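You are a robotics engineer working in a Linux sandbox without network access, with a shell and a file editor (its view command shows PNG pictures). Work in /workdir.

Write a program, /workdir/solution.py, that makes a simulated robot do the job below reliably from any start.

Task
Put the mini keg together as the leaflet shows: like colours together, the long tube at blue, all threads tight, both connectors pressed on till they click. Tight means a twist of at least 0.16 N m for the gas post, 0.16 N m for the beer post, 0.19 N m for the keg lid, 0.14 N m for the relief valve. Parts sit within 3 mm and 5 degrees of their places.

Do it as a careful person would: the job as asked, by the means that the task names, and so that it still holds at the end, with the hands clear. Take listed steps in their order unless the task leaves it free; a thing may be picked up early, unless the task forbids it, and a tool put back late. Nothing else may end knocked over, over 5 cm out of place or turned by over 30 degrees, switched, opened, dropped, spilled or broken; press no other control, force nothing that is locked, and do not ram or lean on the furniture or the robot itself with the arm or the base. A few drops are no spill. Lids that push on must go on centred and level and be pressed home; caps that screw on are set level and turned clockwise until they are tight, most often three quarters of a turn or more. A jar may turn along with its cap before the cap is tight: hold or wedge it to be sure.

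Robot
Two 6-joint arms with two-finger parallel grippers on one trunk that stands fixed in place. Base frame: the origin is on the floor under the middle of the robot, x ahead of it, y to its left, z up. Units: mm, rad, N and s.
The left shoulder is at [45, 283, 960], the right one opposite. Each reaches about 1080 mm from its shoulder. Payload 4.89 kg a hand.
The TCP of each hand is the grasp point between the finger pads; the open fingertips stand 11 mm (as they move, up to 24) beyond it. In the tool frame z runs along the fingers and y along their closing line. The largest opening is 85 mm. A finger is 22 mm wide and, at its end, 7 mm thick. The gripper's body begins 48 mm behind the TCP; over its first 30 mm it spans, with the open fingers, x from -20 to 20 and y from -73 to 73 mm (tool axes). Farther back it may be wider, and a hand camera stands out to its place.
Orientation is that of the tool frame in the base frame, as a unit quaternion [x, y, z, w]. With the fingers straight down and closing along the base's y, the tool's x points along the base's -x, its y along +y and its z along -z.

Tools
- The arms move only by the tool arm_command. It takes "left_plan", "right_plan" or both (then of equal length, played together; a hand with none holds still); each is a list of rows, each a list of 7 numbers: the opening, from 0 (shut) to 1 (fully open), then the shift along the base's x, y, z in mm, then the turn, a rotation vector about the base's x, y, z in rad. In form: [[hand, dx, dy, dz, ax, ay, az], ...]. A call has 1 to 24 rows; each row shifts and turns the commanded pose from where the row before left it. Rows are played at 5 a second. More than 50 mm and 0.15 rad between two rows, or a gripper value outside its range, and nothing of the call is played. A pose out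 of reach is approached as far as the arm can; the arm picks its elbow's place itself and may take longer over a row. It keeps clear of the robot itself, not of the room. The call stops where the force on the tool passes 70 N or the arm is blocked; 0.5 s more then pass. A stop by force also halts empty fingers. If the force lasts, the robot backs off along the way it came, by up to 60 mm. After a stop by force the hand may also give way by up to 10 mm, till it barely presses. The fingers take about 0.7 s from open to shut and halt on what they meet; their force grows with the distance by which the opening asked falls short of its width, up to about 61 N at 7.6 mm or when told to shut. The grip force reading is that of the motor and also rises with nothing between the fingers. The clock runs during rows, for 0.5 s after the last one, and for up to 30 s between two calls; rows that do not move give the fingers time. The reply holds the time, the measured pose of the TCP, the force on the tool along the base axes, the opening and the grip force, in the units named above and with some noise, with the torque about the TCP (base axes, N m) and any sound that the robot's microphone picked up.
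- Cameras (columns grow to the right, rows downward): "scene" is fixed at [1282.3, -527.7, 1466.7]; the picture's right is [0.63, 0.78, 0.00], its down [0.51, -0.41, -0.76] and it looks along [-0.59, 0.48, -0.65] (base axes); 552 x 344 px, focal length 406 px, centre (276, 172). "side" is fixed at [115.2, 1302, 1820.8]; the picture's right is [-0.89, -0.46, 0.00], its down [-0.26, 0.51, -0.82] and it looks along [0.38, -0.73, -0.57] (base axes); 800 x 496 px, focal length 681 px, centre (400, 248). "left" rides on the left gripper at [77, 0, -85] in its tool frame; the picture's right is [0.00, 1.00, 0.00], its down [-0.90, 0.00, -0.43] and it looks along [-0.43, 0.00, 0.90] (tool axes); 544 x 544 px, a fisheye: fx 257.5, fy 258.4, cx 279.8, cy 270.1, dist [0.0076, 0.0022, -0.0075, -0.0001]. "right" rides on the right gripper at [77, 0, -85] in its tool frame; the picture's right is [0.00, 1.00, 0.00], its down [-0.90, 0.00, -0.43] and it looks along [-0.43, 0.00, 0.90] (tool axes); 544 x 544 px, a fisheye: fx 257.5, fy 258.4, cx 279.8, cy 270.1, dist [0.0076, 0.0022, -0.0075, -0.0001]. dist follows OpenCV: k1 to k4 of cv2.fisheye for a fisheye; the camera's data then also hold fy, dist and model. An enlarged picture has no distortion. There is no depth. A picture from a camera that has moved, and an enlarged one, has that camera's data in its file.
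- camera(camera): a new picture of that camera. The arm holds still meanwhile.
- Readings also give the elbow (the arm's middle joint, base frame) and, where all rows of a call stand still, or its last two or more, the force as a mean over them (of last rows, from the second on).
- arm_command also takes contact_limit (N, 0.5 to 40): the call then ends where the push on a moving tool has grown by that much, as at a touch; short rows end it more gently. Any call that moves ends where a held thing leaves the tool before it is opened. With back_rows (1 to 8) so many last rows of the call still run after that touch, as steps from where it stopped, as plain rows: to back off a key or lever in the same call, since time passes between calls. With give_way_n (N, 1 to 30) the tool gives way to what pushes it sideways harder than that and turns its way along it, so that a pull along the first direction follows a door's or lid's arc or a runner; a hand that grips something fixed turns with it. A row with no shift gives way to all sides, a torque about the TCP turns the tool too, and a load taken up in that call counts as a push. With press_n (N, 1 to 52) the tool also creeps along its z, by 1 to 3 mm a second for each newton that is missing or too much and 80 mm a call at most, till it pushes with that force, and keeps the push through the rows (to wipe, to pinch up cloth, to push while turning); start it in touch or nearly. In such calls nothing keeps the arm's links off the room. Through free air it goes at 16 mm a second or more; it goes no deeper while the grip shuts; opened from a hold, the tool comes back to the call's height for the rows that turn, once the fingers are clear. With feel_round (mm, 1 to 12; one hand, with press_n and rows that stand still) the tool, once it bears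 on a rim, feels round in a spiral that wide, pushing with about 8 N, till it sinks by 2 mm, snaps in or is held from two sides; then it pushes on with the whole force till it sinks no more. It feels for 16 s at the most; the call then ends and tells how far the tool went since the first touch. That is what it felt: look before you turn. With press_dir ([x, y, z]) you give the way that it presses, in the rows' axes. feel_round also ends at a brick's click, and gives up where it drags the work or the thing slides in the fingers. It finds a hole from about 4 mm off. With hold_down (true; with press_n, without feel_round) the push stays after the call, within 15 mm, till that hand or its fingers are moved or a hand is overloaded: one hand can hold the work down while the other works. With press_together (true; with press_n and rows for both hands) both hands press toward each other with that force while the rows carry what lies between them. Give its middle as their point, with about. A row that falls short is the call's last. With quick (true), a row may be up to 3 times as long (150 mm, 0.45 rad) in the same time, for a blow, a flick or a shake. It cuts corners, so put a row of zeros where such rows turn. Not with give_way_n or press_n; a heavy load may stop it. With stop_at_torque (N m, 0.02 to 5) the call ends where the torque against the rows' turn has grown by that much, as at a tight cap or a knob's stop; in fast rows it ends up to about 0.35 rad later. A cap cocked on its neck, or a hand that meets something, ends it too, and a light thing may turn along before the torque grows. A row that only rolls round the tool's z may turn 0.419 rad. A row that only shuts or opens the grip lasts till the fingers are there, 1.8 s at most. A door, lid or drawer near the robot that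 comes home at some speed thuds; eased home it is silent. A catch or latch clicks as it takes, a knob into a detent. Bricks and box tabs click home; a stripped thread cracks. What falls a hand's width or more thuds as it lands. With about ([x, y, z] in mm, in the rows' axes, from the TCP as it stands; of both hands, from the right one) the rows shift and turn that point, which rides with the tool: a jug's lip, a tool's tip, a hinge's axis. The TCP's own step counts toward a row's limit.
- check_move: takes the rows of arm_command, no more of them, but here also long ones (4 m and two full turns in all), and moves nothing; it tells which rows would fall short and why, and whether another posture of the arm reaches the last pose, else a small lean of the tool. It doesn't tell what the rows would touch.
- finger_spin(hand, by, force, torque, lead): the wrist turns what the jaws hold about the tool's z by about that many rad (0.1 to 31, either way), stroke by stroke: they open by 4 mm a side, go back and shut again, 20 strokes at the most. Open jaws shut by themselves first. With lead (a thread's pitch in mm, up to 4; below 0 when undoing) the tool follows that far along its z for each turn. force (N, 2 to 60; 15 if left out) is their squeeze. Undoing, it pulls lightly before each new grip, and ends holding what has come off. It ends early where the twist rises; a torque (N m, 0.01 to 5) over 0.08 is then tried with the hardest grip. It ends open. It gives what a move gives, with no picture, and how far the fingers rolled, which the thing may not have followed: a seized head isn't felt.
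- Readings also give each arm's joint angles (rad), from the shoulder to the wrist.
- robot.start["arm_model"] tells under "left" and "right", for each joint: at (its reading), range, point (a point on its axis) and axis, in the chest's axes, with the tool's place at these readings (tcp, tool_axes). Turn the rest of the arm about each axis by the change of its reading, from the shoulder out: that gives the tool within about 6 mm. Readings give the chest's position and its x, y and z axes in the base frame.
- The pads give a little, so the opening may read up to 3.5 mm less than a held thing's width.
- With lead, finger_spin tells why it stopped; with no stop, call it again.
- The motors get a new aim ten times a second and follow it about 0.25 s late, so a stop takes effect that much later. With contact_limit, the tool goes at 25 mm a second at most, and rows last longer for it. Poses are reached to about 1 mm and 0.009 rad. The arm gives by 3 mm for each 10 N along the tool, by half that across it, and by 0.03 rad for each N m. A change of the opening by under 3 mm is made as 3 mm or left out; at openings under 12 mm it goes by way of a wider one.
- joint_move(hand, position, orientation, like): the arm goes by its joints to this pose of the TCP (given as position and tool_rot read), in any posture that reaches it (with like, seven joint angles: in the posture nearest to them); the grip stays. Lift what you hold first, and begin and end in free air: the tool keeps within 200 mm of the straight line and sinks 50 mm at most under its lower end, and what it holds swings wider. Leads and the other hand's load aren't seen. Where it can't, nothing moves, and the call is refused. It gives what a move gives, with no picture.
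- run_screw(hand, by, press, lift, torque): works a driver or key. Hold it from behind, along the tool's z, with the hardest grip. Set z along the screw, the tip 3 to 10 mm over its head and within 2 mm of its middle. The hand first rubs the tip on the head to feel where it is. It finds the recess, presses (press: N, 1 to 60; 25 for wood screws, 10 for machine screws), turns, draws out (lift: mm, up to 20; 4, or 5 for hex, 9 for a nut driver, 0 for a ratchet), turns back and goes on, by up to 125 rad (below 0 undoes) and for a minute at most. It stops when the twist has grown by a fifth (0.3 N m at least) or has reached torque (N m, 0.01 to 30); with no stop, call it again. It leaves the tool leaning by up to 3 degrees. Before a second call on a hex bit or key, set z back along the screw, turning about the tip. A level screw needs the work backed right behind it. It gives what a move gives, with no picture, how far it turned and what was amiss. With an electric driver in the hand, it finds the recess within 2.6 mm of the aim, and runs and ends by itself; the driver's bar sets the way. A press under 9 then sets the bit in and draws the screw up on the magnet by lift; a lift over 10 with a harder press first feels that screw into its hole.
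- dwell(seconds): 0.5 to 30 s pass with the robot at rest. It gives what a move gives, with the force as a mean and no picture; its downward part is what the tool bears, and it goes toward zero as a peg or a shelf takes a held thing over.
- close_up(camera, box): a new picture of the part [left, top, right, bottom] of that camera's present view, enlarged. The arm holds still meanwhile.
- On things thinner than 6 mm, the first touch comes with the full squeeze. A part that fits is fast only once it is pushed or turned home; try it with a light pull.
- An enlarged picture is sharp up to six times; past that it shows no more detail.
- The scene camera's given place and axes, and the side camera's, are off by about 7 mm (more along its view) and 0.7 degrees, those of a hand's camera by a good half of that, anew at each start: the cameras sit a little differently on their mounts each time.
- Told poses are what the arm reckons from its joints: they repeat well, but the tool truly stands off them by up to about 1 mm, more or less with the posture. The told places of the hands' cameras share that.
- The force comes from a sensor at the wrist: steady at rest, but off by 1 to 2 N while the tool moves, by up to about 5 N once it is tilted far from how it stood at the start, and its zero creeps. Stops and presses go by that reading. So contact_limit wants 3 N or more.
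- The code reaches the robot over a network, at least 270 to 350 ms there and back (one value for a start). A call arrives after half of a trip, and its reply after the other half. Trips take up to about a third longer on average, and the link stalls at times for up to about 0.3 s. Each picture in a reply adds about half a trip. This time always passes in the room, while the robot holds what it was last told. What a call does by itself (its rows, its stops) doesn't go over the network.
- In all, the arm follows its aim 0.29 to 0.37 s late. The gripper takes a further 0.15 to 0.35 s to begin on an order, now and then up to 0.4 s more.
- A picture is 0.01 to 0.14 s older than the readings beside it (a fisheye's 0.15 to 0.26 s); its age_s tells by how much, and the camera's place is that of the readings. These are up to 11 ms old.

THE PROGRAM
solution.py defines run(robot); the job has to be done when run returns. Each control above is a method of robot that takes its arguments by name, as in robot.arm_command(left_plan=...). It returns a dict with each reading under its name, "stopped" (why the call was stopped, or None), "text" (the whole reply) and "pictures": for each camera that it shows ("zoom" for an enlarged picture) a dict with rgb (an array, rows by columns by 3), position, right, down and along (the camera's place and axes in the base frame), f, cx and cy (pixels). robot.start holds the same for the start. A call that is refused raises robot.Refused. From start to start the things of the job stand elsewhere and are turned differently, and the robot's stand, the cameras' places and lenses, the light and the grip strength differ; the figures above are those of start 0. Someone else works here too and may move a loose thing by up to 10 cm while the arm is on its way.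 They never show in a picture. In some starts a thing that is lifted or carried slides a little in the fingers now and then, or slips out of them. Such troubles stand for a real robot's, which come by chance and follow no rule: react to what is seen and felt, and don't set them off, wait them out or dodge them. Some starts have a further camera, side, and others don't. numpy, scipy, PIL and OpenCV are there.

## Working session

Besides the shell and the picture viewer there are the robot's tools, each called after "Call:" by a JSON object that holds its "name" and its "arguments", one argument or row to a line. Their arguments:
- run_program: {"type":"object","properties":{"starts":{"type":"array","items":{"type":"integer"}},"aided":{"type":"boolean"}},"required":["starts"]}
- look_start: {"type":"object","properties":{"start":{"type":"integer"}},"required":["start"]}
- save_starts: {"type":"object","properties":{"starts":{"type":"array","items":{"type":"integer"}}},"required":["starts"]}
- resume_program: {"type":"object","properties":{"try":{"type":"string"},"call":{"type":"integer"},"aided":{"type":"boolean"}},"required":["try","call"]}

Start 0 reads:
time_s: 0.0
left_position: [569.8, 228.5, 1036.3]
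left_tool_rot: [0.0, 1.0, 0.0, 0.0]
left_wrist_force: [0.0, 0.0, 0.0]
left_wrist_torque: [0.0, 0.0, 0.0]
left_gripper_width: 85.2
left_gripper_force: 0.1
left_joint angles: [0.11, 0.117, 0.0, 1.723, 1.84, 1.571, 0.11]
left_elbow: [108.0, 408.0, 1382.1]
right_position: [534.6, -287.2, 1051.1]
right_tool_rot: [0.0, 1.0, 0.0, -0.001]
right_wrist_force: [0.0, 0.0, 0.0]
right_wrist_torque: [0.0, 0.0, 0.0]
right_gripper_width: 85.2
right_gripper_force: 0.1
right_joint angles: [-0.003, -0.016, 0.0, 1.824, 1.806, 1.571, -0.003]
right_elbow: [53.0, -413.0, 1385.0]
chest position: [0.1, -0.1, 959.9]
chest axes: [[1.0, 0.0, 0.0], [0.0, 1.0, 0.0], [0.0, 0.0, 1.0]]
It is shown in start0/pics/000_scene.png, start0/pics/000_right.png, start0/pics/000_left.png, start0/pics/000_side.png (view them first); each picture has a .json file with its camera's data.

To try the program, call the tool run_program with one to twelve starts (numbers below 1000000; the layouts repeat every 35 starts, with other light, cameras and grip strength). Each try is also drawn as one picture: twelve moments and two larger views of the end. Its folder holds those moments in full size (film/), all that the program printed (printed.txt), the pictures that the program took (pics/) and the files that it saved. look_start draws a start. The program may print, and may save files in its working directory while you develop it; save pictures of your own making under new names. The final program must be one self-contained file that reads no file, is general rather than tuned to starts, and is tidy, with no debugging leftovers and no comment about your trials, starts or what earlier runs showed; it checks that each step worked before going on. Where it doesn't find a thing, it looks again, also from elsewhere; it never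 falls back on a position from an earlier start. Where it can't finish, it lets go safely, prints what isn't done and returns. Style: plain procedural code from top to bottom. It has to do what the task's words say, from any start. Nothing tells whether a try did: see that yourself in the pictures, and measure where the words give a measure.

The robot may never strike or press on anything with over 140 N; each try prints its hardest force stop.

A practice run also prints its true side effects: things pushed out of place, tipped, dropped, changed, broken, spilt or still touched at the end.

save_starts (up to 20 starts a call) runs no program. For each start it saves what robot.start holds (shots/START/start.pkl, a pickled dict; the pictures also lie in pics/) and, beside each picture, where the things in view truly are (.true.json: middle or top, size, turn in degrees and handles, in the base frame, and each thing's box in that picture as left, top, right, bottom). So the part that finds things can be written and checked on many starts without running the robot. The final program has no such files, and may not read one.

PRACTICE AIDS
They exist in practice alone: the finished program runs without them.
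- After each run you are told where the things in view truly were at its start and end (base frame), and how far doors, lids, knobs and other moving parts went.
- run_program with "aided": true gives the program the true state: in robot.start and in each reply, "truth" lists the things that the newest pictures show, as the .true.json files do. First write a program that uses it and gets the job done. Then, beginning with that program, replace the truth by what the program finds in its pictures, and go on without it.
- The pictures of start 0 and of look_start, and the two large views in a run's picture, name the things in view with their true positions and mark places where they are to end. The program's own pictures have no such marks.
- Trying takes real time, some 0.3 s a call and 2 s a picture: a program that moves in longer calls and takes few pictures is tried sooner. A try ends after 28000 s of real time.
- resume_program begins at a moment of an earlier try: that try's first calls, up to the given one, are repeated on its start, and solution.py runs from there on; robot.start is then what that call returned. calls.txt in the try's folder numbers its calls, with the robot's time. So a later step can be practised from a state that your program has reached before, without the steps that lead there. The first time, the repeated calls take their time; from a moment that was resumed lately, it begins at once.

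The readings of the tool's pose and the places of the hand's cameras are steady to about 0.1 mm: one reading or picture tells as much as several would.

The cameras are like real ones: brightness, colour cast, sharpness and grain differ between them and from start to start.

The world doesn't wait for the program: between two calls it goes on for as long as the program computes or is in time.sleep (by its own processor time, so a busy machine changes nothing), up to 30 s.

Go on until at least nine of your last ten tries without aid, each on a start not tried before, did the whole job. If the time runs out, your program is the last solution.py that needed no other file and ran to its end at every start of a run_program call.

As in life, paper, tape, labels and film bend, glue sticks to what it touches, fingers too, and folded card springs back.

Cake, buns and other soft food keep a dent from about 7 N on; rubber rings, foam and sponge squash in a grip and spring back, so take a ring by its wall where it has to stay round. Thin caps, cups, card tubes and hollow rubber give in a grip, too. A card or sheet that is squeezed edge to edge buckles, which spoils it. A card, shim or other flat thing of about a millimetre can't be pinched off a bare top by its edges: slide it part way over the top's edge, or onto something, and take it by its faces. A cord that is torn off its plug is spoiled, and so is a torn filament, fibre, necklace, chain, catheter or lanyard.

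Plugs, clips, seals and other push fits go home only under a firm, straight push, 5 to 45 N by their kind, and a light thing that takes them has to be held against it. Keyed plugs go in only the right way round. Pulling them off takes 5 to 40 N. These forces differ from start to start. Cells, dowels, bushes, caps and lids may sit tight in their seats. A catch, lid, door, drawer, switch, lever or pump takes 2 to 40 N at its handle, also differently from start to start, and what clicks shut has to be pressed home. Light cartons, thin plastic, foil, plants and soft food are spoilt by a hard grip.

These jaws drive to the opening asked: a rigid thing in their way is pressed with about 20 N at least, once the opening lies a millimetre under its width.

```bash
cd /workdir; ls -laR . | head -50; nproc; free -g; python3 -c "import numpy, scipy, cv2, PIL; print(numpy.__version__, scipy.__version__, cv2.__version__, PIL.__version__)"; for f in start0/pics/*.json; do echo $f; cat $f; echo; done
```

```text
.:
total 16
drwxr-xr-x  4 agent agent 4096 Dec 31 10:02 .
drwxr-xr-x 22 root  root  4096 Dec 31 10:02 ..
drwxr-xr-x  2 agent agent 4096 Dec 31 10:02 pics
drwxr-xr-x  3 agent agent 4096 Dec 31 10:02 start0

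./pics:
total 8
drwxr-xr-x 2 agent agent 4096 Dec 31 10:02 .
drwxr-xr-x 4 agent agent 4096 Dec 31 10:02 ..

./start0:
total 12
drwxr-xr-x 3 agent agent 4096 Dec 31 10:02 .
drwxr-xr-x 4 agent agent 4096 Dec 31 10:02 ..
drwxr-xr-x 2 agent agent 4096 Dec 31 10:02 pics

./start0/pics:
total 1936
drwxr-xr-x 2 agent agent   4096 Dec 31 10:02 .
drwxr-xr-x 3 agent agent   4096 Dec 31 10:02 ..
-rw-r--r-- 1 agent agent    271 Jan  1  1970 000_left.json
-rw-r--r-- 1 agent agent 407087 Jan  1  1970 000_left.png
-rw-r--r-- 1 agent agent    271 Jan  1  1970 000_right.json
-rw-r--r-- 1 agent agent 433457 Jan  1  1970 000_right.png
-rw-r--r-- 1 agent agent    197 Jan  1  1970 000_scene.json
-rw-r--r-- 1 agent agent 386063 Jan  1  1970 000_scene.png
-rw-r--r-- 1 agent agent    197 Jan  1  1970 000_side.json
-rw-r--r-- 1 agent agent 722170 Jan  1  1970 000_side.png
2
               total        used        free      shared  buff/cache   available
Mem:               3           0           3           0           0           3
Swap:              0           0           0
2.3.5 1.16.1 4.12.0 12.3.0
start0/pics/000_left.json
{"position": [492.1, 228.4, 1121.1], "right": [0.0001, 1.0, -0.0008], "down": [0.9024, 0.0003, 0.4309], "along": [0.4309, -0.0008, -0.9024], "f": 257.5, "cx": 279.8, "cy": 270.1, "fy": 258.4, "dist": [0.0076, 0.0022, -0.0075, -0.0001], "model": "fisheye", "age_s": 0.228}
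start0/pics/000_right.json
{"position": [459.0, -286.6, 1135.0], "right": [0.0006, 1.0, 0.0006], "down": [0.9034, -0.0008, 0.4289], "along": [0.4289, 0.0003, -0.9034], "f": 257.5, "cx": 279.8, "cy": 270.1, "fy": 258.4, "dist": [0.0076, 0.0022, -0.0075, -0.0001], "model": "fisheye", "age_s": 0.176}
start0/pics/000_scene.json
{"position": [1282.3, -527.7, 1466.7], "right": [0.6279, 0.7783, 0.0], "down": [0.5069, -0.4089, -0.7588], "along": [-0.5906, 0.4764, -0.6513], "f": 405.9, "cx": 276.0, "cy": 172.0, "age_s": 0.036}
start0/pics/000_side.json
{"position": [115.2, 1302.0, 1820.8], "right": [-0.8867, -0.4624, 0.0], "down": [-0.2634, 0.505, -0.8219], "along": [0.3801, -0.7288, -0.5696], "f": 681.4, "cx": 400.0, "cy": 248.0, "age_s": 0.029}
```

View /workdir/start0/pics/000_scene.png

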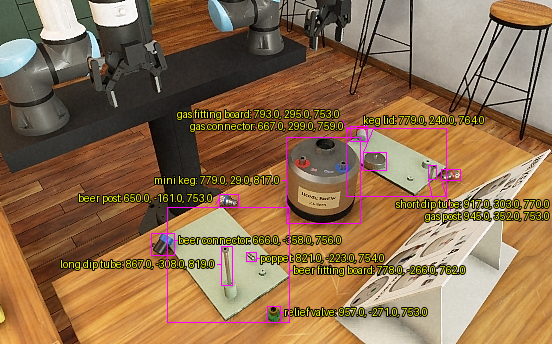

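View /workdir/start0/pics/000_right.png

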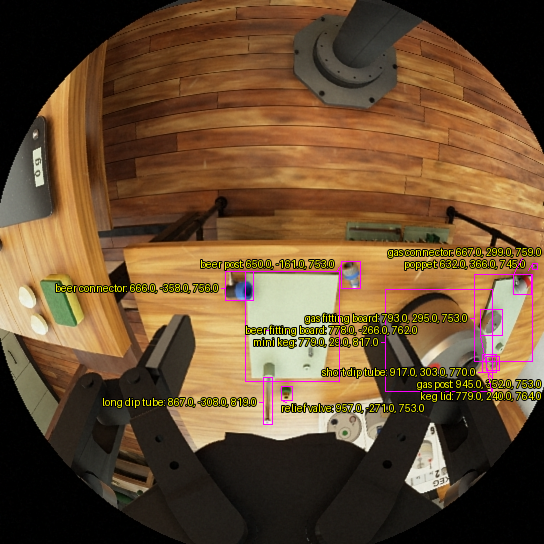

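View /workdir/start0/pics/000_left.png

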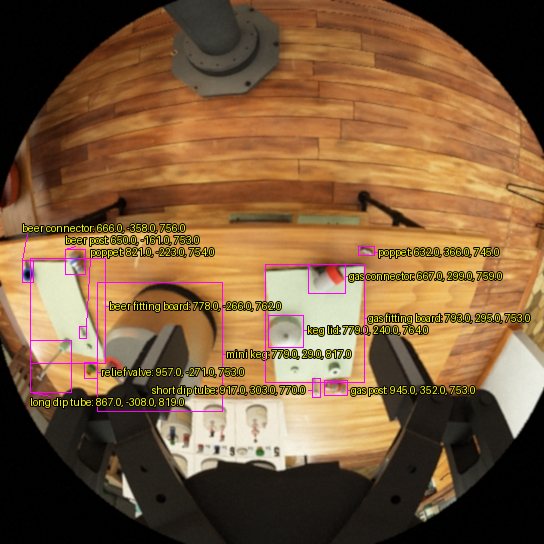

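View /workdir/start0/pics/000_side.png

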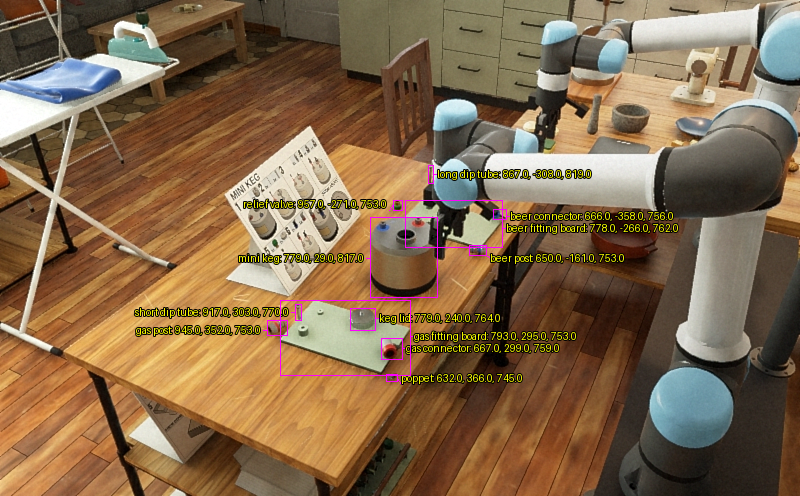

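Call:
{"name": "save_starts", "arguments": {
  "starts": [0,1,2,3,4,5,6,7,8,9,10,11,12,13,14,15,16,17,18,19]
}}

```text
shots/0: start.pkl, pics/000_scene.true.json, pics/000_right.true.json, pics/000_left.true.json, pics/000_side.true.json
shots/1: start.pkl, pics/000_scene.true.json, pics/000_right.true.json, pics/000_left.true.json, pics/000_side.true.json
shots/2: start.pkl, pics/000_scene.true.json, pics/000_right.true.json, pics/000_left.true.json, pics/000_side.true.json
shots/3: start.pkl, pics/000_scene.true.json, pics/000_right.true.json, pics/000_left.true.json, pics/000_side.true.json
shots/4: start.pkl, pics/000_scene.true.json, pics/000_right.true.json, pics/000_left.true.json, pics/000_side.true.json
shots/5: start.pkl, pics/000_scene.true.json, pics/000_right.true.json, pics/000_left.true.json, pics/000_side.true.json
shots/6: start.pkl, pics/000_scene.true.json, pics/000_right.true.json, pics/000_left.true.json, pics/000_side.true.json
shots/7: start.pkl, pics/000_scene.true.json, pics/000_right.true.json, pics/000_left.true.json, pics/000_side.true.json
shots/8: start.pkl, pics/000_scene.true.json, pics/000_right.true.json, pics/000_left.true.json, pics/000_side.true.json
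shots/9: start.pkl, pics/000_scene.true.json, pics/000_right.true.json, pics/000_left.true.json, pics/000_side.true.json
shots/10: start.pkl, pics/000_scene.true.json, pics/000_right.true.json, pics/000_left.true.json, pics/000_side.true.json
shots/11: start.pkl, pics/000_scene.true.json, pics/000_right.true.json, pics/000_left.true.json, pics/000_side.true.json
shots/12: start.pkl, pics/000_scene.true.json, pics/000_right.true.json, pics/000_left.true.json, pics/000_side.true.json
shots/13: start.pkl, pics/000_scene.true.json, pics/000_right.true.json, pics/000_left.true.json, pics/000_side.true.json
shots/14: start.pkl, pics/000_scene.true.json, pics/000_right.true.json, pics/000_left.true.json, pics/000_side.true.json
shots/15: start.pkl, pics/000_scene.true.json, pics/000_right.true.json, pics/000_left.true.json, pics/000_side.true.json
shots/16: start.pkl, pics/000_scene.true.json, pics/000_right.true.json, pics/000_left.true.json, pics/000_side.true.json
shots/17: start.pkl, pics/000_scene.true.json, pics/000_right.true.json, pics/000_left.true.json, pics/000_side.true.json
shots/18: start.pkl, pics/000_scene.true.json, pics/000_right.true.json, pics/000_left.true.json, pics/000_side.true.json
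shots/19: start.pkl, pics/000_scene.true.json, pics/000_right.true.json, pics/000_left.true.json, pics/000_side.true.json
```

```bash
cd /workdir; ls -R shots | head -40; cat shots/0/pics/*scene*.true.json
```

```text
shots:
0
1
10
11
12
13
14
15
16
17
18
19
2
3
4
5
6
7
8
9

shots/0:
pics
start.pkl

shots/0/pics:
000_left.json
000_left.png
000_left.true.json
000_right.json
000_right.png
000_right.true.json
000_scene.json
000_scene.png
000_scene.true.json
000_side.json
000_side.png
000_side.true.json

{"time_s": 0.0, "things": [{"name": "mini keg", "centre": [779.0, 29.0, 817.0], "size": [174.0, 174.0, 154.0], "yaw": 40.0, "tilt": 0, "foot_top_z": [740.0, 894.0], "box": [286, 137, 360, 223]}, {"name": "short dip tube", "centre": [917.0, 303.0, 770.0], "size": [14.0, 12.0, 43.0], "yaw": 114.0, "tilt": 0, "foot_top_z": [749.0, 792.0], "box": [428, 165, 436, 179]}, {"name": "poppet", "centre": [632.0, 366.0, 745.0], "size": [9.0, 9.0, 30.0], "yaw": -21.0, "tilt": 90, "foot_top_z": [739.0, 750.0]}, {"name": "long dip tube", "centre": [867.0, -308.0, 819.0], "size": [14.0, 12.0, 141.0], "yaw": -91.0, "tilt": 0, "foot_top_z": [749.0, 890.0], "box": [221, 246, 232, 285]}, {"name": "poppet", "centre": [821.0, -223.0, 754.0], "size": [9.0, 9.0, 30.0], "yaw": 96.0, "tilt": 90, "foot_top_z": [748.0, 759.0], "box": [246, 252, 256, 261]}, {"name": "gas post", "centre": [945.0, 352.0, 753.0], "size": [27.0, 27.0, 43.0], "yaw": -22.0, "tilt": 90, "foot_top_z": [735.0, 771.0], "box": [441, 169, 460, 180]}, {"name": "gas connector", "centre": [667.0, 299.0, 759.0], "size": [31.0, 50.0, 42.0], "yaw": -128.0, "tilt": 94, "foot_top_z": [734.0, 784.0], "box": [350, 126, 367, 141]}, {"name": "beer post", "centre": [650.0, -161.0, 753.0], "size": [27.0, 27.0, 43.0], "yaw": 114.0, "tilt": 90,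 "foot_top_z": [735.0, 771.0], "box": [219, 194, 238, 207]}, {"name": "beer connector", "centre": [666.0, -358.0, 756.0], "size": [31.0, 50.0, 42.0], "yaw": -118.0, "tilt": 114, "foot_top_z": [725.0, 786.0], "box": [151, 233, 174, 255]}, {"name": "keg lid", "centre": [779.0, 240.0, 764.0], "size": [58.0, 58.0, 30.0], "yaw": -52.0, "tilt": 0, "foot_top_z": [749.0, 779.0], "box": [363, 152, 386, 170]}, {"name": "relief valve", "centre": [957.0, -271.0, 753.0], "size": [25.0, 25.0, 26.0], "yaw": -53.0, "tilt": 180, "foot_top_z": [740.0, 766.0], "box": [267, 306, 280, 322]}, {"name": "gas fitting board", "centre": [793.0, 295.0, 753.0], "size": [160.0, 260.0, 27.0], "yaw": -86.0, "tilt": 0, "foot_top_z": [740.0, 767.0], "box": [346, 128, 446, 196]}, {"name": "beer fitting board", "centre": [778.0, -266.0, 762.0], "size": [160.0, 260.0, 44.0], "yaw": -91.0, "tilt": 0, "foot_top_z": [740.0, 784.0], "box": [167, 207, 289, 322]}]}
```

Call:
{"name": "save_starts", "arguments": {
  "starts": [20,21,22,23,24,25,26,27,28,29,30,31,32,33,34]
}}

```text
shots/20: start.pkl, pics/000_scene.true.json, pics/000_right.true.json, pics/000_left.true.json, pics/000_side.true.json
shots/21: start.pkl, pics/000_scene.true.json, pics/000_right.true.json, pics/000_left.true.json, pics/000_side.true.json
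shots/22: start.pkl, pics/000_scene.true.json, pics/000_right.true.json, pics/000_left.true.json, pics/000_side.true.json
shots/23: start.pkl, pics/000_scene.true.json, pics/000_right.true.json, pics/000_left.true.json, pics/000_side.true.json
shots/24: start.pkl, pics/000_scene.true.json, pics/000_right.true.json, pics/000_left.true.json, pics/000_side.true.json
shots/25: start.pkl, pics/000_scene.true.json, pics/000_right.true.json, pics/000_left.true.json, pics/000_side.true.json
shots/26: start.pkl, pics/000_scene.true.json, pics/000_right.true.json, pics/000_left.true.json, pics/000_side.true.json
shots/27: start.pkl, pics/000_scene.true.json, pics/000_right.true.json, pics/000_left.true.json, pics/000_side.true.json
shots/28: start.pkl, pics/000_scene.true.json, pics/000_right.true.json, pics/000_left.true.json, pics/000_side.true.json
shots/29: start.pkl, pics/000_scene.true.json, pics/000_right.true.json, pics/000_left.true.json, pics/000_side.true.json
shots/30: start.pkl, pics/000_scene.true.json, pics/000_right.true.json, pics/000_left.true.json, pics/000_side.true.json
shots/31: start.pkl, pics/000_scene.true.json, pics/000_right.true.json, pics/000_left.true.json, pics/000_side.true.json
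shots/32: start.pkl, pics/000_scene.true.json, pics/000_right.true.json, pics/000_left.true.json, pics/000_side.true.json
shots/33: start.pkl, pics/000_scene.true.json, pics/000_right.true.json, pics/000_left.true.json, pics/000_side.true.json
shots/34: start.pkl, pics/000_scene.true.json, pics/000_right.true.json, pics/000_left.true.json, pics/000_side.true.json
```

```bash
cd /workdir; cat > summ.py <<'E'
import json,glob,pickle,sys
for s in range(35):
    d={}
    for f in sorted(glob.glob(f'shots/{s}/pics/*.true.json')):
        for t in json.load(open(f))['things']:
            d[(t['name'],tuple(t['centre']))]=t
    print('== start',s)
    for k in sorted(d):
        t=d[k]; print('  ',t['name'],[int(x) for x in t['centre']],[int(x) for x in t['size']],int(t['yaw']),t['tilt'],[int(x) for x in t['foot_top_z']],{k:v for k,v in t.items() if k not in('name','centre','size','yaw','tilt','foot_top_z','box')} or '')
E
python3 summ.py | head -150; python3 -c "
import pickle
d=pickle.load(open('shots/0/start.pkl','rb'))
for k,v in d.items():
    if k!='pictures': print(k,v)
for k,v in d['pictures'].items(): print(k,{a:(b if a!='rgb' else b.shape) for a,b in v.items()})
"
```

```text
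== start 0
   beer connector [666, -358, 756] [31, 50, 42] -118 114 [725, 786] 
   beer fitting board [778, -266, 762] [160, 260, 44] -91 0 [740, 784] 
   beer post [650, -161, 753] [27, 27, 43] 114 90 [735, 771] 
   gas connector [667, 299, 759] [31, 50, 42] -128 94 [734, 784] 
   gas fitting board [793, 295, 753] [160, 260, 27] -86 0 [740, 767] 
   gas post [945, 352, 753] [27, 27, 43] -22 90 [735, 771] 
   keg lid [779, 240, 764] [58, 58, 30] -52 0 [749, 779] 
   long dip tube [867, -308, 819] [14, 12, 141] -91 0 [749, 890] 
   mini keg [779, 29, 817] [174, 174, 154] 40 0 [740, 894] 
   poppet [632, 366, 745] [9, 9, 30] -21 90 [739, 750] 
   poppet [821, -223, 754] [9, 9, 30] 96 90 [748, 759] 
   relief valve [957, -271, 753] [25, 25, 26] -53 180 [740, 766] 
   short dip tube [917, 303, 770] [14, 12, 43] 114 0 [749, 792] 
== start 1
   beer connector [797, -346, 760] [31, 50, 42] 65 95 [736, 784] 
   beer fitting board [818, -285, 762] [160, 260, 44] -88 0 [740, 784] 
   beer post [757, -167, 753] [27, 27, 43] 67 90 [735, 771] 
   gas connector [659, 239, 758] [31, 50, 42] -113 94 [732, 783] 
   gas fitting board [773, 334, 753] [160, 260, 27] -88 0 [740, 767] 
   gas post [842, 305, 763] [27, 27, 43] -142 90 [749, 776] 
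   keg lid [716, 370, 764] [58, 58, 30] 89 0 [749, 779] 
   long dip tube [909, -322, 819] [14, 12, 141] -88 0 [749, 890] 
   mini keg [776, 6, 817] [174, 174, 154] 78 0 [740, 894] 
   poppet [699, 418, 755] [9, 9, 30] -10 0 [740, 770] 
   poppet [833, -230, 754] [9, 9, 30] 67 90 [748, 759] 
   relief valve [773, -281, 762] [25, 25, 26] 43 0 [749, 775] 
   short dip tube [920, 316, 761] [14, 12, 43] 98 0 [740, 783] 
== start 2
   beer connector [667, -204, 756] [31, 50, 42] 55 96 [735, 777] 
   beer fitting board [786, -285, 762] [160, 260, 44] -88 0 [740, 784] 
   beer post [810, -281, 762] [27, 27, 43] -30 90 [744, 780] 
   gas connector [705, 280, 760] [31, 50, 42] 20 95 [736, 784] 
   gas fitting board [771, 331, 753] [160, 260, 27] -92 0 [740, 767] 
   gas post [845, 447, 753] [27, 27, 43] 92 90 [735, 771] 
   keg lid [899, 288, 764] [58, 58, 30] -133 0 [749, 779] 
   long dip tube [878, -322, 819] [14, 12, 141] -88 0 [749, 890] 
   mini keg [792, 50, 817] [174, 174, 154] -171 0 [740, 894] 
   poppet [658, 330, 754] [9, 9, 30] -8 90 [748, 759] 
   poppet [902, -349, 754] [9, 9, 30] -78 90 [748, 759] 
   relief valve [644, -330, 753] [25, 25, 26] 113 0 [740, 766] 
   short dip tube [801, 215, 745] [14, 12, 43] 127 87 [735, 755] 
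== start 3
   beer connector [661, -230, 757] [31, 50, 42] 105 107 [736, 779] 
   beer fitting board [790, -279, 762] [160, 260, 44] -107 0 [740, 784] 
   beer post [929, -330, 753] [27, 27, 43] -21 90 [735, 771] 
   gas connector [665, 299, 760] [31, 50, 42] -177 95 [736, 784] 
   gas fitting board [772, 319, 753] [160, 260, 27] -90 0 [740, 767] 
   gas post [924, 298, 753] [27, 27, 43] -17 90 [735, 771] 
   keg lid [685, 372, 764] [58, 58, 30] 66 0 [749, 779] 
   long dip tube [864, -343, 819] [14, 12, 141] -107 0 [749, 890] 
   mini keg [744, 16, 817] [174, 174, 154] 146 0 [740, 894] 
   poppet [746, -192, 754] [9, 9, 30] 93 90 [748, 759] 
   poppet [922, 248, 755] [9, 9, 30] 51 0 [740, 770] 
   relief valve [755, -351, 762] [25, 25, 26] -124 0 [749, 775] 
   short dip tube [841, 327, 770] [14, 12, 43] -70 0 [749, 792] 
== start 4
   beer connector [687, -197, 758] [31, 50, 42] 56 99 [728, 787] 
   beer post [755, -173, 753] [27, 27, 43] 71 90 [735, 771] 
   gas connector [722, 356, 759] [31, 50, 42] 59 94 [734, 784] 
   gas post [869, 416, 753] [27, 27, 43] 97 90 [735, 771] 
   keg lid [728, 270, 764] [58, 58, 30] -36 0 [749, 779] 
   long dip tube [887, -318, 819] [14, 12, 141] -90 0 [749, 890] 
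   mini keg [761, 35, 817] [174, 174, 154] -138 0 [740, 894] 
   poppet [815, 353, 754] [9, 9, 30] -83 90 [748, 759] 
   poppet [908, -348, 754] [9, 9, 30] -155 90 [748, 759] 
   relief valve [637, -350, 753] [25, 25, 26] -65 0 [740, 766] 
   short dip tube [825, 423, 761] [14, 12, 43] -57 0 [740, 783] 
== start 5
   beer connector [739, -316, 760] [31, 50, 42] -122 95 [736, 784] 
   beer fitting board [772, -279, 762] [160, 260, 44] -90 0 [740, 784] 
   beer post [745, -169, 753] [27, 27, 43] 127 90 [735, 771] 
   gas connector [772, 440, 751] [31, 50, 42] 109 95 [727, 775] 
   gas fitting board [781, 330, 753] [160, 260, 27] -86 0 [740, 767] 
   gas post [727, 267, 762] [27, 27, 43] -148 90 [744, 780] 
   keg lid [644, 313, 762] [58, 58, 30] -81 16 [739, 785] 
   long dip tube [862, -318, 819] [14, 12, 141] -90 0 [749, 890] 
   mini keg [805, 85, 817] [174, 174, 154] -136 0 [740, 894] 
   poppet [805, -179, 755] [9, 9, 30] 85 0 [740, 770] 
   poppet [864, 414, 754] [9, 9, 30] -158 90 [748, 759] 
   relief valve [677, -242, 762] [25, 25, 26] 105 0 [749, 775] 
   short dip tube [894, 369, 770] [14, 12, 43] 43 0 [749, 792] 
   sponge [660, -690, 836] [95, 65, 32] 0 0 [820, 852] 
== start 6
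   beer connector [727, -350, 760] [31, 50, 42] -164 95 [736, 784] 
   beer fitting board [774, -295, 762] [160, 260, 44] -82 0 [740, 784] 
   beer post [829, -344, 763] [27, 27, 43] 45 90 [749, 776] 
   gas connector [699, 332, 760] [31, 50, 42] -89 95 [736, 784] 
   gas fitting board [816, 369, 753] [160, 260, 27] -74 0 [740, 767] 
   gas post [761, 332, 763] [27, 27, 43] -13 90 [749, 776] 
   keg lid [840, 305, 764] [58, 58, 30] 110 0 [749, 779] 
   long dip tube [869, -322, 819] [14, 12, 141] -82 0 [749, 890] 
   mini keg [812, -16, 817] [174, 174, 154] -1 0 [740, 894] 
   poppet [638, 377, 755] [9, 9, 30] -22 0 [740, 770] 
   poppet [706, -177, 755] [9, 9, 30] -30 0 [740, 770] 
   relief valve [672, -271, 762] [25, 25, 26] 173 0 [749, 775] 
   short dip tube [825, 248, 761] [14, 12, 43] 17 0 [740, 783] 
== start 7
   beer connector [741, -305, 760] [31, 50, 42] -21 95 [736, 784] 
   beer fitting board [850, -246, 762] [160, 260, 44] -85 0 [740, 784] 
   beer post [824, -230, 763] [27, 27, 43] -21 90 [749, 776] 
   gas connector [703, 281, 755] [31, 50, 42] -177 110 [726, 784] 
   gas fitting board [853, 301, 753] [160, 260, 27] -83 0 [740, 767] 
   gas post [706, 372, 756] [27, 27, 43] 124 84 [740, 772] 
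   keg lid [861, 248, 764] [58, 58, 30] 76 0 [749, 779] 
   long dip tube [943, -278, 819] [14, 12, 141] -85 0 [749, 890] 
   mini keg [845, 4, 817] [174, 174, 154] 162 0 [740, 894] 
   poppet [862, -184, 754] [9, 9, 30] 108 90 [749, 758] 
   poppet [908, 361, 754] [9, 9, 30] -80 90 [748, 759] 
   relief valve [891, -362, 753] [25, 25, 26] 150 0 [740, 766] 
   short dip tube [933, 378, 770] [14, 12, 43] 53 0 [749, 792] 
== start 8
   beer connector [729, -252, 759] [31, 50, 42] 56 94 [734, 784] 
   beer post [954, -252, 756] [27, 27, 43] 50 83 [735, 777] 
   gas connector [676, 370, 756] [31, 50, 42] -162 114 [725, 786] 
   gas fitting board [821, 322, 753] [160, 260, 27] -93 0 [740, 767] 
   gas post [917, 297, 762] [27, 27, 43] -133 90 [744, 780] 
   keg lid [830, 266, 764] [58, 58, 30] -26 0 [749, 779] 
   long dip tube [909, -375, 819] [14, 12, 141] -96 0 [749, 890] 
   mini keg [803, 40, 817] [174, 174, 154] 59 0 [740, 894] 
   poppet [734, 325, 754] [9, 9, 30] 77 90 [748, 759] 
   poppet [789, -244, 754] [9, 9, 30] 84 90 [748, 759] 
   relief valve [732, -345, 762] [25, 25, 26] -83 0 [749, 775] 
   short dip tube [893, 247, 770] [14, 12, 43] -130 0 [749, 792] 
== start 9
   beer connector [733, -223, 756] [31, 50, 42] 56 115 [725, 787] 
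   beer fitting board [773, -307, 762] [160, 260, 44] -86 0 [740, 784] 
   beer post [651, -379, 763] [27, 27, 43] 82 90 [749, 776] 
   gas connector [683, 355, 760] [31, 50, 42] 112 95 [736, 784] 
   gas fitting board [793, 298, 753] [160, 260, 27] -90 0 [740, 767] 
   gas post [924, 309, 763] [27, 27, 43] 166 90 [749, 776] 
   keg lid [671, 219, 761] [58, 58, 30] -116 12 [739, 783] 
   long dip tube [866, -340, 819] [14, 12, 141] -86 0 [749, 890] 
   mini keg [798, -15, 817] [174, 174, 154] 107 0 [740, 894] 
   poppet [775, 372, 754] [9, 9, 30] -40 90 [749, 758] 
   poppet [896, -327, 754] [9, 9, 30] -54 90 [749, 758] 
   relief valve [923, -239, 753] [25, 25, 26] 40 0 [740, 766] 
   short dip tube [875, 369, 770] [14, 12, 43] -170 0 [749, 792] 
== start 10
   beer connector [654, -228, 759] [31, 50, 42] 120 94 [734, 784] 
   beer fitting board [770, -265, 762] [160, 260, 44] -94 0 [740, 784] 
   beer post [737, -276, 763] [27, 27, 43] -144 90 [749, 776] 
   gas connector [773, 409, 760] [31, 50, 42] 123 95 [736, 784] 
   gas fitting board [778, 363, 753] [160, 260, 27] -88 0 [740, 767] 
   gas post [944, 364, 753] [27, 27, 43] 2 90 [735, 771] 
   keg lid [659, 288, 761] [58, 58, 30] -124 14 [739, 784] 
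   long dip tube [857, -311, 819] [14, 12, 141] -94 0 [749, 890] 
   mini keg [799, 1, 817] [174, 174, 154] 109 0 [740, 894] 
   poppet [734, 239, 755] [9, 9, 30] -173 0 [740, 770] 
   poppet [806, -267, 754] [9, 9, 30] -69 90 [749, 758] 
stopped None
text time_s: 0.0
left_position: [569.8, 228.5, 1036.3]
left_tool_rot: [0.0, 1.0, 0.0, 0.0]
left_wrist_force: [0.0, 0.0, 0.0]
left_wrist_torque: [0.0, 0.0, 0.0]
left_gripper_width: 85.2
left_gripper_force: 0.1
left_joint angles: [0.11, 0.117, 0.0, 1.723, 1.84, 1.571, 0.11]
left_elbow: [108.0, 408.0, 1382.1]
right_position: [534.6, -287.2, 1051.1]
right_tool_rot: [0.0, 1.0, 0.0, -0.001]
right_wrist_force: [0.0, 0.0, 0.0]
right_wrist_torque: [0.0, 0.0, 0.0]
right_gripper_width: 85.2
right_gripper_force: 0.1
right_joint angles: [-0.003, -0.016, 0.0, 1.824, 1.806, 1.571, -0.003]
right_elbow: [53.0, -413.0, 1385.0]
chest position: [0.1, -0.1, 959.9]
chest axes: [[1.0, 0.0, 0.0], [0.0, 1.0, 0.0], [0.0, 0.0, 1.0]]
time_s 0.0
left_position [569.8, 228.5, 1036.3]
left_tool_rot [0.0, 1.0, 0.0, 0.0]
left_wrist_force [0.0, 0.0, 0.0]
left_wrist_torque [0.0, 0.0, 0.0]
left_gripper_width 85.2
left_gripper_force 0.1
left_joint angles [0.11, 0.117, 0.0, 1.723, 1.84, 1.571, 0.11]
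left_elbow [108.0, 408.0, 1382.1]
right_position [534.6, -287.2, 1051.1]
right_tool_rot [0.0, 1.0, 0.0, -0.001]
right_wrist_force [0.0, 0.0, 0.0]
right_wrist_torque [0.0, 0.0, 0.0]
right_gripper_width 85.2
right_gripper_force 0.1
right_joint angles [-0.003, -0.016, 0.0, 1.824, 1.806, 1.571, -0.003]
right_elbow [53.0, -413.0, 1385.0]
chest position [0.1, -0.1, 959.9]
chest axes [[1.0, 0.0, 0.0], [0.0, 1.0, 0.0], [0.0, 0.0, 1.0]]
arm_model {'left': {'at': [0.1103, 0.11676, 0.0, 1.72212, 1.83975, 1.57027, 0.11065], 'range': [[-2.96706, 2.96706], [-1.65806, 1.95477], [0.0, 0.0], [0.03491, 2.86234], [-1.15192, 4.76475], [-2.96706, 2.96706], [-3.05433, 3.05433]], 'point': [[60.0, 420.0, 0.0], [44.8, 282.8, 0.0], [44.8, 282.8, 0.0], [108.4, 407.6, 422.1], [484.1, 366.0, 318.3], [470.2, 239.8, 318.3], [569.6, 228.7, 218.4]], 'axis': [[0.0, 0.0, -1.0], [0.11, 0.9939, 0.0], [0.0, 0.0, 0.0], [0.11, 0.9939, 0.0], [-0.11, -0.9939, 0.0], [0.9939, -0.11, 0.0009], [-0.0009, 0.0006, 1.0]], 'slides': [False, False, False, False, False, False, False], 'tcp': [569.8, 228.6, 76.3], 'tool_axes': [[-1.0, -0.0003, -0.0009], [-0.0003, 1.0, -0.0006], [0.0009, -0.0006, -1.0]]}, 'right': {'at': [-0.00297, -0.01588, 0.0, 1.82317, 1.80607, 1.5701, -0.00279], 'range': [[-2.96706, 2.96706], [-1.65806, 1.95477], [0.0, 0.0], [0.03491, 2.86234], [-1.15192, 4.76475], [-2.96706, 2.96706], [-3.05433, 3.05433]], 'point': [[60.0, -420.0, 0.0], [60.4, -282.0, 0.0], [60.4, -282.0, 0.0], [53.3, -413.0, 424.9], [434.4, -414.1, 333.1], [434.7, -287.1, 333.1], [534.6, -287.3, 232.9]], 'axis': [[0.0, 0.0, 1.0], [0.0029, 1.0, 0.0], [0.0, 0.0, 0.0], [0.0029, 1.0, 0.0], [-0.0029, -1.0, 0.0], [-1.0, 0.0029, 0.0014], [-0.0014, 0.0006, -1.0]], 'slides': [False, False, False, False, False, False, False], 'tcp': [534.4, -287.2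, 90.9], 'tool_axes': [[-1.0, 0.0001, 0.0014], [0.0001, 1.0, 0.0006], [-0.0014, 0.0006, -1.0]]}}
scene {'position': array([1282.3, -527.7, 1466.7]), 'right': array([0.6279, 0.7783, 0.    ]), 'down': array([ 0.5069, -0.4089, -0.7588]), 'along': array([-0.5906,  0.4764, -0.6513]), 'f': 405.9, 'cx': 276.0, 'cy': 172.0, 'age_s': 0.036, 'rgb': (344, 552, 3)}
right {'position': array([ 459. , -286.6, 1135. ]), 'right': array([6.e-04, 1.e+00, 6.e-04]), 'down': array([ 9.034e-01, -8.000e-04,  4.289e-01]), 'along': array([ 4.289e-01,  3.000e-04, -9.034e-01]), 'f': 257.5, 'cx': 279.8, 'cy': 270.1, 'fy': 258.4, 'dist': array([ 0.0076,  0.0022, -0.0075, -0.0001]), 'model': 'fisheye', 'age_s': 0.176, 'rgb': (544, 544, 3)}
left {'position': array([ 492.1,  228.4, 1121.1]), 'right': array([ 1.e-04,  1.e+00, -8.e-04]), 'down': array([9.024e-01, 3.000e-04, 4.309e-01]), 'along': array([ 4.309e-01, -8.000e-04, -9.024e-01]), 'f': 257.5, 'cx': 279.8, 'cy': 270.1, 'fy': 258.4, 'dist': array([ 0.0076,  0.0022, -0.0075, -0.0001]), 'model': 'fisheye', 'age_s': 0.228, 'rgb': (544, 544, 3)}
side {'position': array([ 115.2, 1302. , 1820.8]), 'right': array([-0.8867, -0.4624,  0.    ]), 'down': array([-0.2634,  0.505 , -0.8219]), 'along': array([ 0.3801, -0.7288, -0.5696]), 'f': 681.4, 'cx': 400.0, 'cy': 248.0, 'age_s': 0.029, 'rgb': (496, 800, 3)}Traceback (most recent call last):
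  File "/workdir/summ.py", line 9, in <module>
    t=d[k]; print('  ',t['name'],[int(x) for x in t['centre']],[int(x) for x in t['size']],int(t['yaw']),t['tilt'],[int(x) for x in t['foot_top_z']],{k:v for k,v in t.items() if k not in('name','centre','size','yaw','tilt','foot_top_z','box')} or '')
            ~~~~~^^^^^^^^^^^^^^^^^^^^^^^^^^^^^^^^^^^^^^^^^^^^^^^^^^^^^^^^^^^^^^^^^^^^^^^^^^^^^^^^^^^^^^^^^^^^^^^^^^^^^^^^^^^^^^^^^^^^^^^^^^^^^^^^^^^^^^^^^^^^^^^^^^^^^^^^^^^^^^^^^^^^^^^^^^^^^^^^^^^^^^^^^^^^^^^^^^^^^^^^^^^^^^^^^^^^^^^^^^^^^^^^^^^^^^^^^
BrokenPipeError: [Errno 32] Broken pipe
```

```bash
cd /workdir; cat > summ2.py <<'E'
import json,glob,pickle,sys,collections
A=collections.defaultdict(list)
for s in range(35):
    d={}
    for f in sorted(glob.glob(f'shots/{s}/pics/*.true.json')):
        for t in json.load(open(f))['things']:
            d[(t['name'],tuple(t['centre']))]=t
    for k in sorted(d):
        A[k[0]].append((s,d[k]))
import numpy as np
for n,l in A.items():
    c=np.array([t['centre'] for s,t in l])
    print(n,len(l),'sizes',set(tuple(t['size']) for s,t in l),'min',c.min(0),'max',c.max(0))
    print('   (tilt,z):',sorted(collections.Counter((t['tilt'],int(t['centre'][2])) for s,t in l).items()))
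for s in range(35):
    d=pickle.load(open(f'shots/{s}/start.pkl','rb'))
    print(s,d['chest position'],d['left_position'],d['right_position'],list(d['pictures']),d['pictures']['scene']['position'],d['pictures']['scene']['f'],d['pictures']['left']['f'],d['pictures']['left']['rgb'].shape)
E
python3 summ2.py
```

```text
beer connector 35 sizes {(31.0, 50.0, 42.0)} min [ 280. -621.  751.] max [ 797. -161.  760.]
   (tilt,z): [((77, 757), 1), ((79, 754), 1), ((79, 756), 1), ((91, 759), 1), ((94, 759), 5), ((95, 751), 2), ((95, 760), 14), ((96, 755), 1), ((96, 756), 1), ((97, 752), 1), ((99, 758), 2), ((107, 754), 1), ((107, 757), 1), ((114, 756), 2), ((115, 756), 1)]
beer fitting board 29 sizes {(160.0, 260.0, 44.0)} min [ 407. -692.  762.] max [ 857. -234.  762.]
   (tilt,z): [((0, 762), 29)]
beer post 35 sizes {(27.0, 27.0, 43.0)} min [ 394. -799.  753.] max [ 954. -161.  763.]
   (tilt,z): [((83, 756), 3), ((84, 756), 3), ((90, 753), 15), ((90, 762), 5), ((90, 763), 7), ((116, 756), 1), ((120, 757), 1)]
gas connector 35 sizes {(31.0, 50.0, 42.0)} min [ 635. -201.  751.] max [867. 463. 760.]
   (tilt,z): [((79, 756), 1), ((80, 756), 1), ((81, 756), 1), ((82, 753), 1), ((91, 757), 1), ((94, 758), 5), ((94, 759), 4), ((94, 760), 1), ((95, 751), 1), ((95, 760), 11), ((96, 755), 2), ((97, 760), 1), ((100, 758), 1), ((109, 755), 1), ((110, 755), 1), ((114, 756), 2)]
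gas fitting board 26 sizes {(160.0, 260.0, 27.0)} min [763. 201. 753.] max [853. 371. 753.]
   (tilt,z): [((0, 753), 26)]
gas post 35 sizes {(27.0, 27.0, 43.0)} min [ 637. -263.  753.] max [963. 447. 763.]
   (tilt,z): [((84, 756), 3), ((90, 753), 9), ((90, 754), 1), ((90, 762), 14), ((90, 763), 7), ((93, 753), 1)]
keg lid 35 sizes {(58.0, 58.0, 30.0)} min [ 644. -220.  760.] max [950. 372. 764.]
   (tilt,z): [((0, 764), 23), ((11, 760), 1), ((12, 761), 1), ((13, 761), 5), ((14, 761), 2), ((14, 762), 1), ((15, 762), 1), ((16, 762), 1)]
long dip tube 35 sizes {(14.0, 12.0, 141.0)} min [ 439. -782.  819.] max [ 943. -255.  819.]
   (tilt,z): [((0, 819), 35)]
mini keg 35 sizes {(174.0, 174.0, 154.0)} min [ 583. -515.  817.] max [852.  85. 817.]
   (tilt,z): [((0, 817), 35)]
poppet 70 sizes {(9.0, 9.0, 30.0)} min [ 323. -695.  745.] max [942. 418. 755.]
   (tilt,z): [((0, 755), 17), ((57, 749), 1), ((90, 745), 9), ((90, 754), 43)]
relief valve 35 sizes {(25.0, 25.0, 26.0)} min [ 370. -768.  753.] max [ 959. -178.  762.]
   (tilt,z): [((0, 753), 7), ((0, 762), 25), ((180, 753), 3)]
short dip tube 35 sizes {(14.0, 12.0, 43.0)} min [ 780. -369.  745.] max [972. 423. 770.]
   (tilt,z): [((0, 761), 9), ((0, 770), 24), ((87, 745), 2)]
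sponge 6 sizes {(95.0, 65.0, 32.0)} min [  15. -919.  836.] max [ 660. -690.  836.]
   (tilt,z): [((0, 836), 6)]
pastry ball 4 sizes {(52.0, 52.0, 33.0)} min [  -77. -1061.   836.] max [   7. -976.  836.]
   (tilt,z): [((0, 836), 4)]Traceback (most recent call last):
  File "/workdir/summ2.py", line 13, in <module>
    print(n,len(l),'sizes',set(tuple(t['size']) for s,t in l),'min',c.min(0),'max',c.max(0))
                           ~~~^^^^^^^^^^^^^^^^^^^^^^^^^^^^^^^
  File "/workdir/summ2.py", line 13, in <genexpr>
    print(n,len(l),'sizes',set(tuple(t['size']) for s,t in l),'min',c.min(0),'max',c.max(0))
                                     ~^^^^^^^^
KeyError: 'size'
```

```bash
cd /workdir; cat > solution.py <<'E'
import numpy as np, pickle
from PIL import Image
def run(robot):
    r=robot.close_up(camera='side',box=[220,110,380,310])
    print(r['text']); print({k:(v if k!='rgb' else v.shape) for k,v in r['pictures']['zoom'].items()})
    r=robot.close_up(camera='scene',box=[275,125,375,225])
    r=robot.close_up(camera='side',box=[260,290,410,390])
    r=robot.close_up(camera='scene',box=[140,185,300,330])
    r=robot.arm_command(left_plan=[[1,40,10,0,0,0,0]]*6,right_plan=[[1,45,0,0,0,0,0]]*6)
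    print(r['text']); print(list(r['pictures']))
    r=robot.close_up(camera='left',box=[180,120,380,320])
    print(r['text']); print({k:(v if k!='rgb' else v.shape) for k,v in r['pictures']['zoom'].items()})
    r=robot.close_up(camera='right',box=[180,120,380,320])
    r=robot.arm_command(left_plan=[[1,0,-40,15,0,0,0]]*7)
    r=robot.arm_command(left_plan=[[1,0,0,0,0,-0.14,0]]*7)
    r=robot.camera(camera='left')
    r=robot.close_up(camera='left',box=[130,130,430,400])
    print(r['truth'])
E
```

```text
(no output)
```

Call:
{"name": "run_program", "arguments": {
  "starts": [0],
  "aided": true
}}

```text
start 0: the program ran to its end; ended at 11 s after 11 calls; force stops 0; side effects: none; picture: runs/003_start0/film.png
truly, at the start (base frame, mm): mini keg middle [779.0, 29.0, 817.0], turned 40.0 degrees; short dip tube middle [917.0, 303.0, 770.0], turned 114.0 degrees; poppet middle [632.0, 366.0, 745.0], turned -21.0 degrees; long dip tube middle [867.0, -308.0, 819.0], turned -91.0 degrees; poppet middle [821.0, -223.0, 754.0], turned 96.0 degrees; gas post middle [945.0, 352.0, 753.0], turned -22.0 degrees; gas connector middle [667.0, 299.0, 759.0], turned -128.0 degrees; beer post middle [650.0, -161.0, 753.0], turned 114.0 degrees; beer connector middle [666.0, -358.0, 756.0], turned -118.0 degrees; keg lid middle [779.0, 240.0, 764.0], turned -52.0 degrees; relief valve middle [957.0, -271.0, 753.0], turned -53.0 degrees; gas fitting board middle [793.0, 295.0, 753.0], turned -86.0 degrees; beer fitting board middle [778.0, -266.0, 762.0], turned -91.0 degrees
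truly, at the end (base frame, mm): mini keg middle [779.0, 29.0, 817.0], turned 40.0 degrees; short dip tube middle [917.0, 303.0, 770.0], turned 114.0 degrees; poppet middle [632.0, 366.0, 745.0], turned -21.0 degrees; long dip tube middle [867.0, -308.0, 819.0], turned -91.0 degrees; poppet middle [821.0, -223.0, 754.0], turned 96.0 degrees; gas post middle [945.0, 352.0, 753.0], turned -22.0 degrees; gas connector middle [667.0, 299.0, 759.0], turned -128.0 degrees; beer post middle [650.0, -161.0, 753.0], turned 114.0 degrees; beer connector middle [666.0, -358.0, 756.0], turned -118.0 degrees; keg lid middle [779.0, 240.0, 764.0], turned -52.0 degrees; relief valve middle [957.0, -271.0, 753.0], turned -53.0 degrees; beer fitting board middle [778.0, -266.0, 762.0], turned -91.0 degrees; mini keg leaflet middle [1109.0, 36.0, 873.0], turned -85.0 degrees; gas fitting board middle [793.0, 295.0, 753.0], turned -86.0 degrees
67]
right joints allow a turn about the tool's z of: [2.967, -2.967]
chest position: [-0.0, -0.1, 959.9]
chest axes: [[1.0, 0.0, 0.0002], [0.0, 1.0, 0.0], [-0.0002, 0.0, 1.0]]
[]
2.27 times; it has an f, cx and cy of its own
{'position': array([ 731.8,  288.7, 1121.4]), 'right': array([ 3.e-04,  1.e+00, -8.e-04]), 'down': array([9.024e-01, 1.000e-04, 4.309e-01]), 'along': array([ 4.309e-01, -9.000e-04, -9.024e-01]), 'f': 585.2, 'cx': 271.2, 'cy': 415.1, 'age_s': 0.237, 'rgb': (544, 544, 3)}
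[{'name': 'mini keg', 'centre': [779.0, 29.0, 817.0], 'size': [174.0, 174.0, 154.0], 'yaw': 40.0, 'tilt': 0, 'foot_top_z': [740.0, 894.0]}, {'name': 'short dip tube', 'centre': [917.0, 303.0, 770.0], 'size': [14.0, 12.0, 43.0], 'yaw': 114.0, 'tilt': 0, 'foot_top_z': [749.0, 792.0]}, {'name': 'poppet', 'centre': [632.0, 366.0, 745.0], 'size': [9.0, 9.0, 30.0], 'yaw': -21.0, 'tilt': 90, 'foot_top_z': [739.0, 750.0]}, {'name': 'long dip tube', 'centre': [867.0, -308.0, 819.0], 'size': [14.0, 12.0, 141.0], 'yaw': -91.0, 'tilt': 0, 'foot_top_z': [749.0, 890.0]}, {'name': 'poppet', 'centre': [821.0, -223.0, 754.0], 'size': [9.0, 9.0, 30.0], 'yaw': 96.0, 'tilt': 90, 'foot_top_z': [748.0, 759.0]}, {'name': 'gas post', 'centre': [945.0, 352.0, 753.0], 'size': [27.0, 27.0, 43.0], 'yaw': -22.0, 'tilt': 90, 'foot_top_z': [735.0, 771.0]}, {'name': 'gas connector', 'centre': [667.0, 299.0, 759.0], 'size': [31.0, 50.0, 42.0], 'yaw': -128.0, 'tilt': 94, 'foot_top_z': [734.0, 784.0]}, {'name': 'beer post', 'centre': [650.0, -161.0, 753.0], 'size': [27.0, 27.0, 43.0], 'yaw': 114.0, 'tilt': 90, 'foot_top_z': [735.0, 771.0]}, {'name': 'beer connector', 'centre': [666.0, -358.0, 756.0], 'size': [31.0, 50.0, 42.0], 'yaw': -118.0, 'tilt': 114, 'foot_top_z': [725.0, 786.0]}, {'name': 'keg lid', 'centre': [779.0, 240.0, 764.0], 'size': [58.0, 58.0, 30.0], 'yaw': -52.0, 'tilt': 0, 'foot_top_z': [749.0, 779.0]}, {'name': 'relief valve', 'centre': [957.0, -271.0, 753.0], 'size': [25.0, 25.0, 26.0], 'yaw': -53.0, 'tilt': 180, 'foot_top_z': [740.0, 766.0]}, {'name': 'beer fitting board', 'centre': [778.0, -266.0, 762.0], 'size': [160.0, 260.0, 44.0], 'yaw': -91.0, 'tilt': 0, 'foot_top_z': [740.0, 784.0]}, {'name': 'mini keg leaflet', 'centre': [1109.0, 36.0, 873.0], 'size': [420.0, 193.0, 265.0], 'yaw':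 -85.0, 'tilt': 0, 'foot_top_z': [740.0, 1005.0]}, {'name': 'gas fitting board', 'centre': [793.0, 295.0, 753.0], 'size': [160.0, 260.0, 27.0], 'yaw': -86.0, 'tilt': 0, 'foot_top_z': [740.0, 767.0]}]
```

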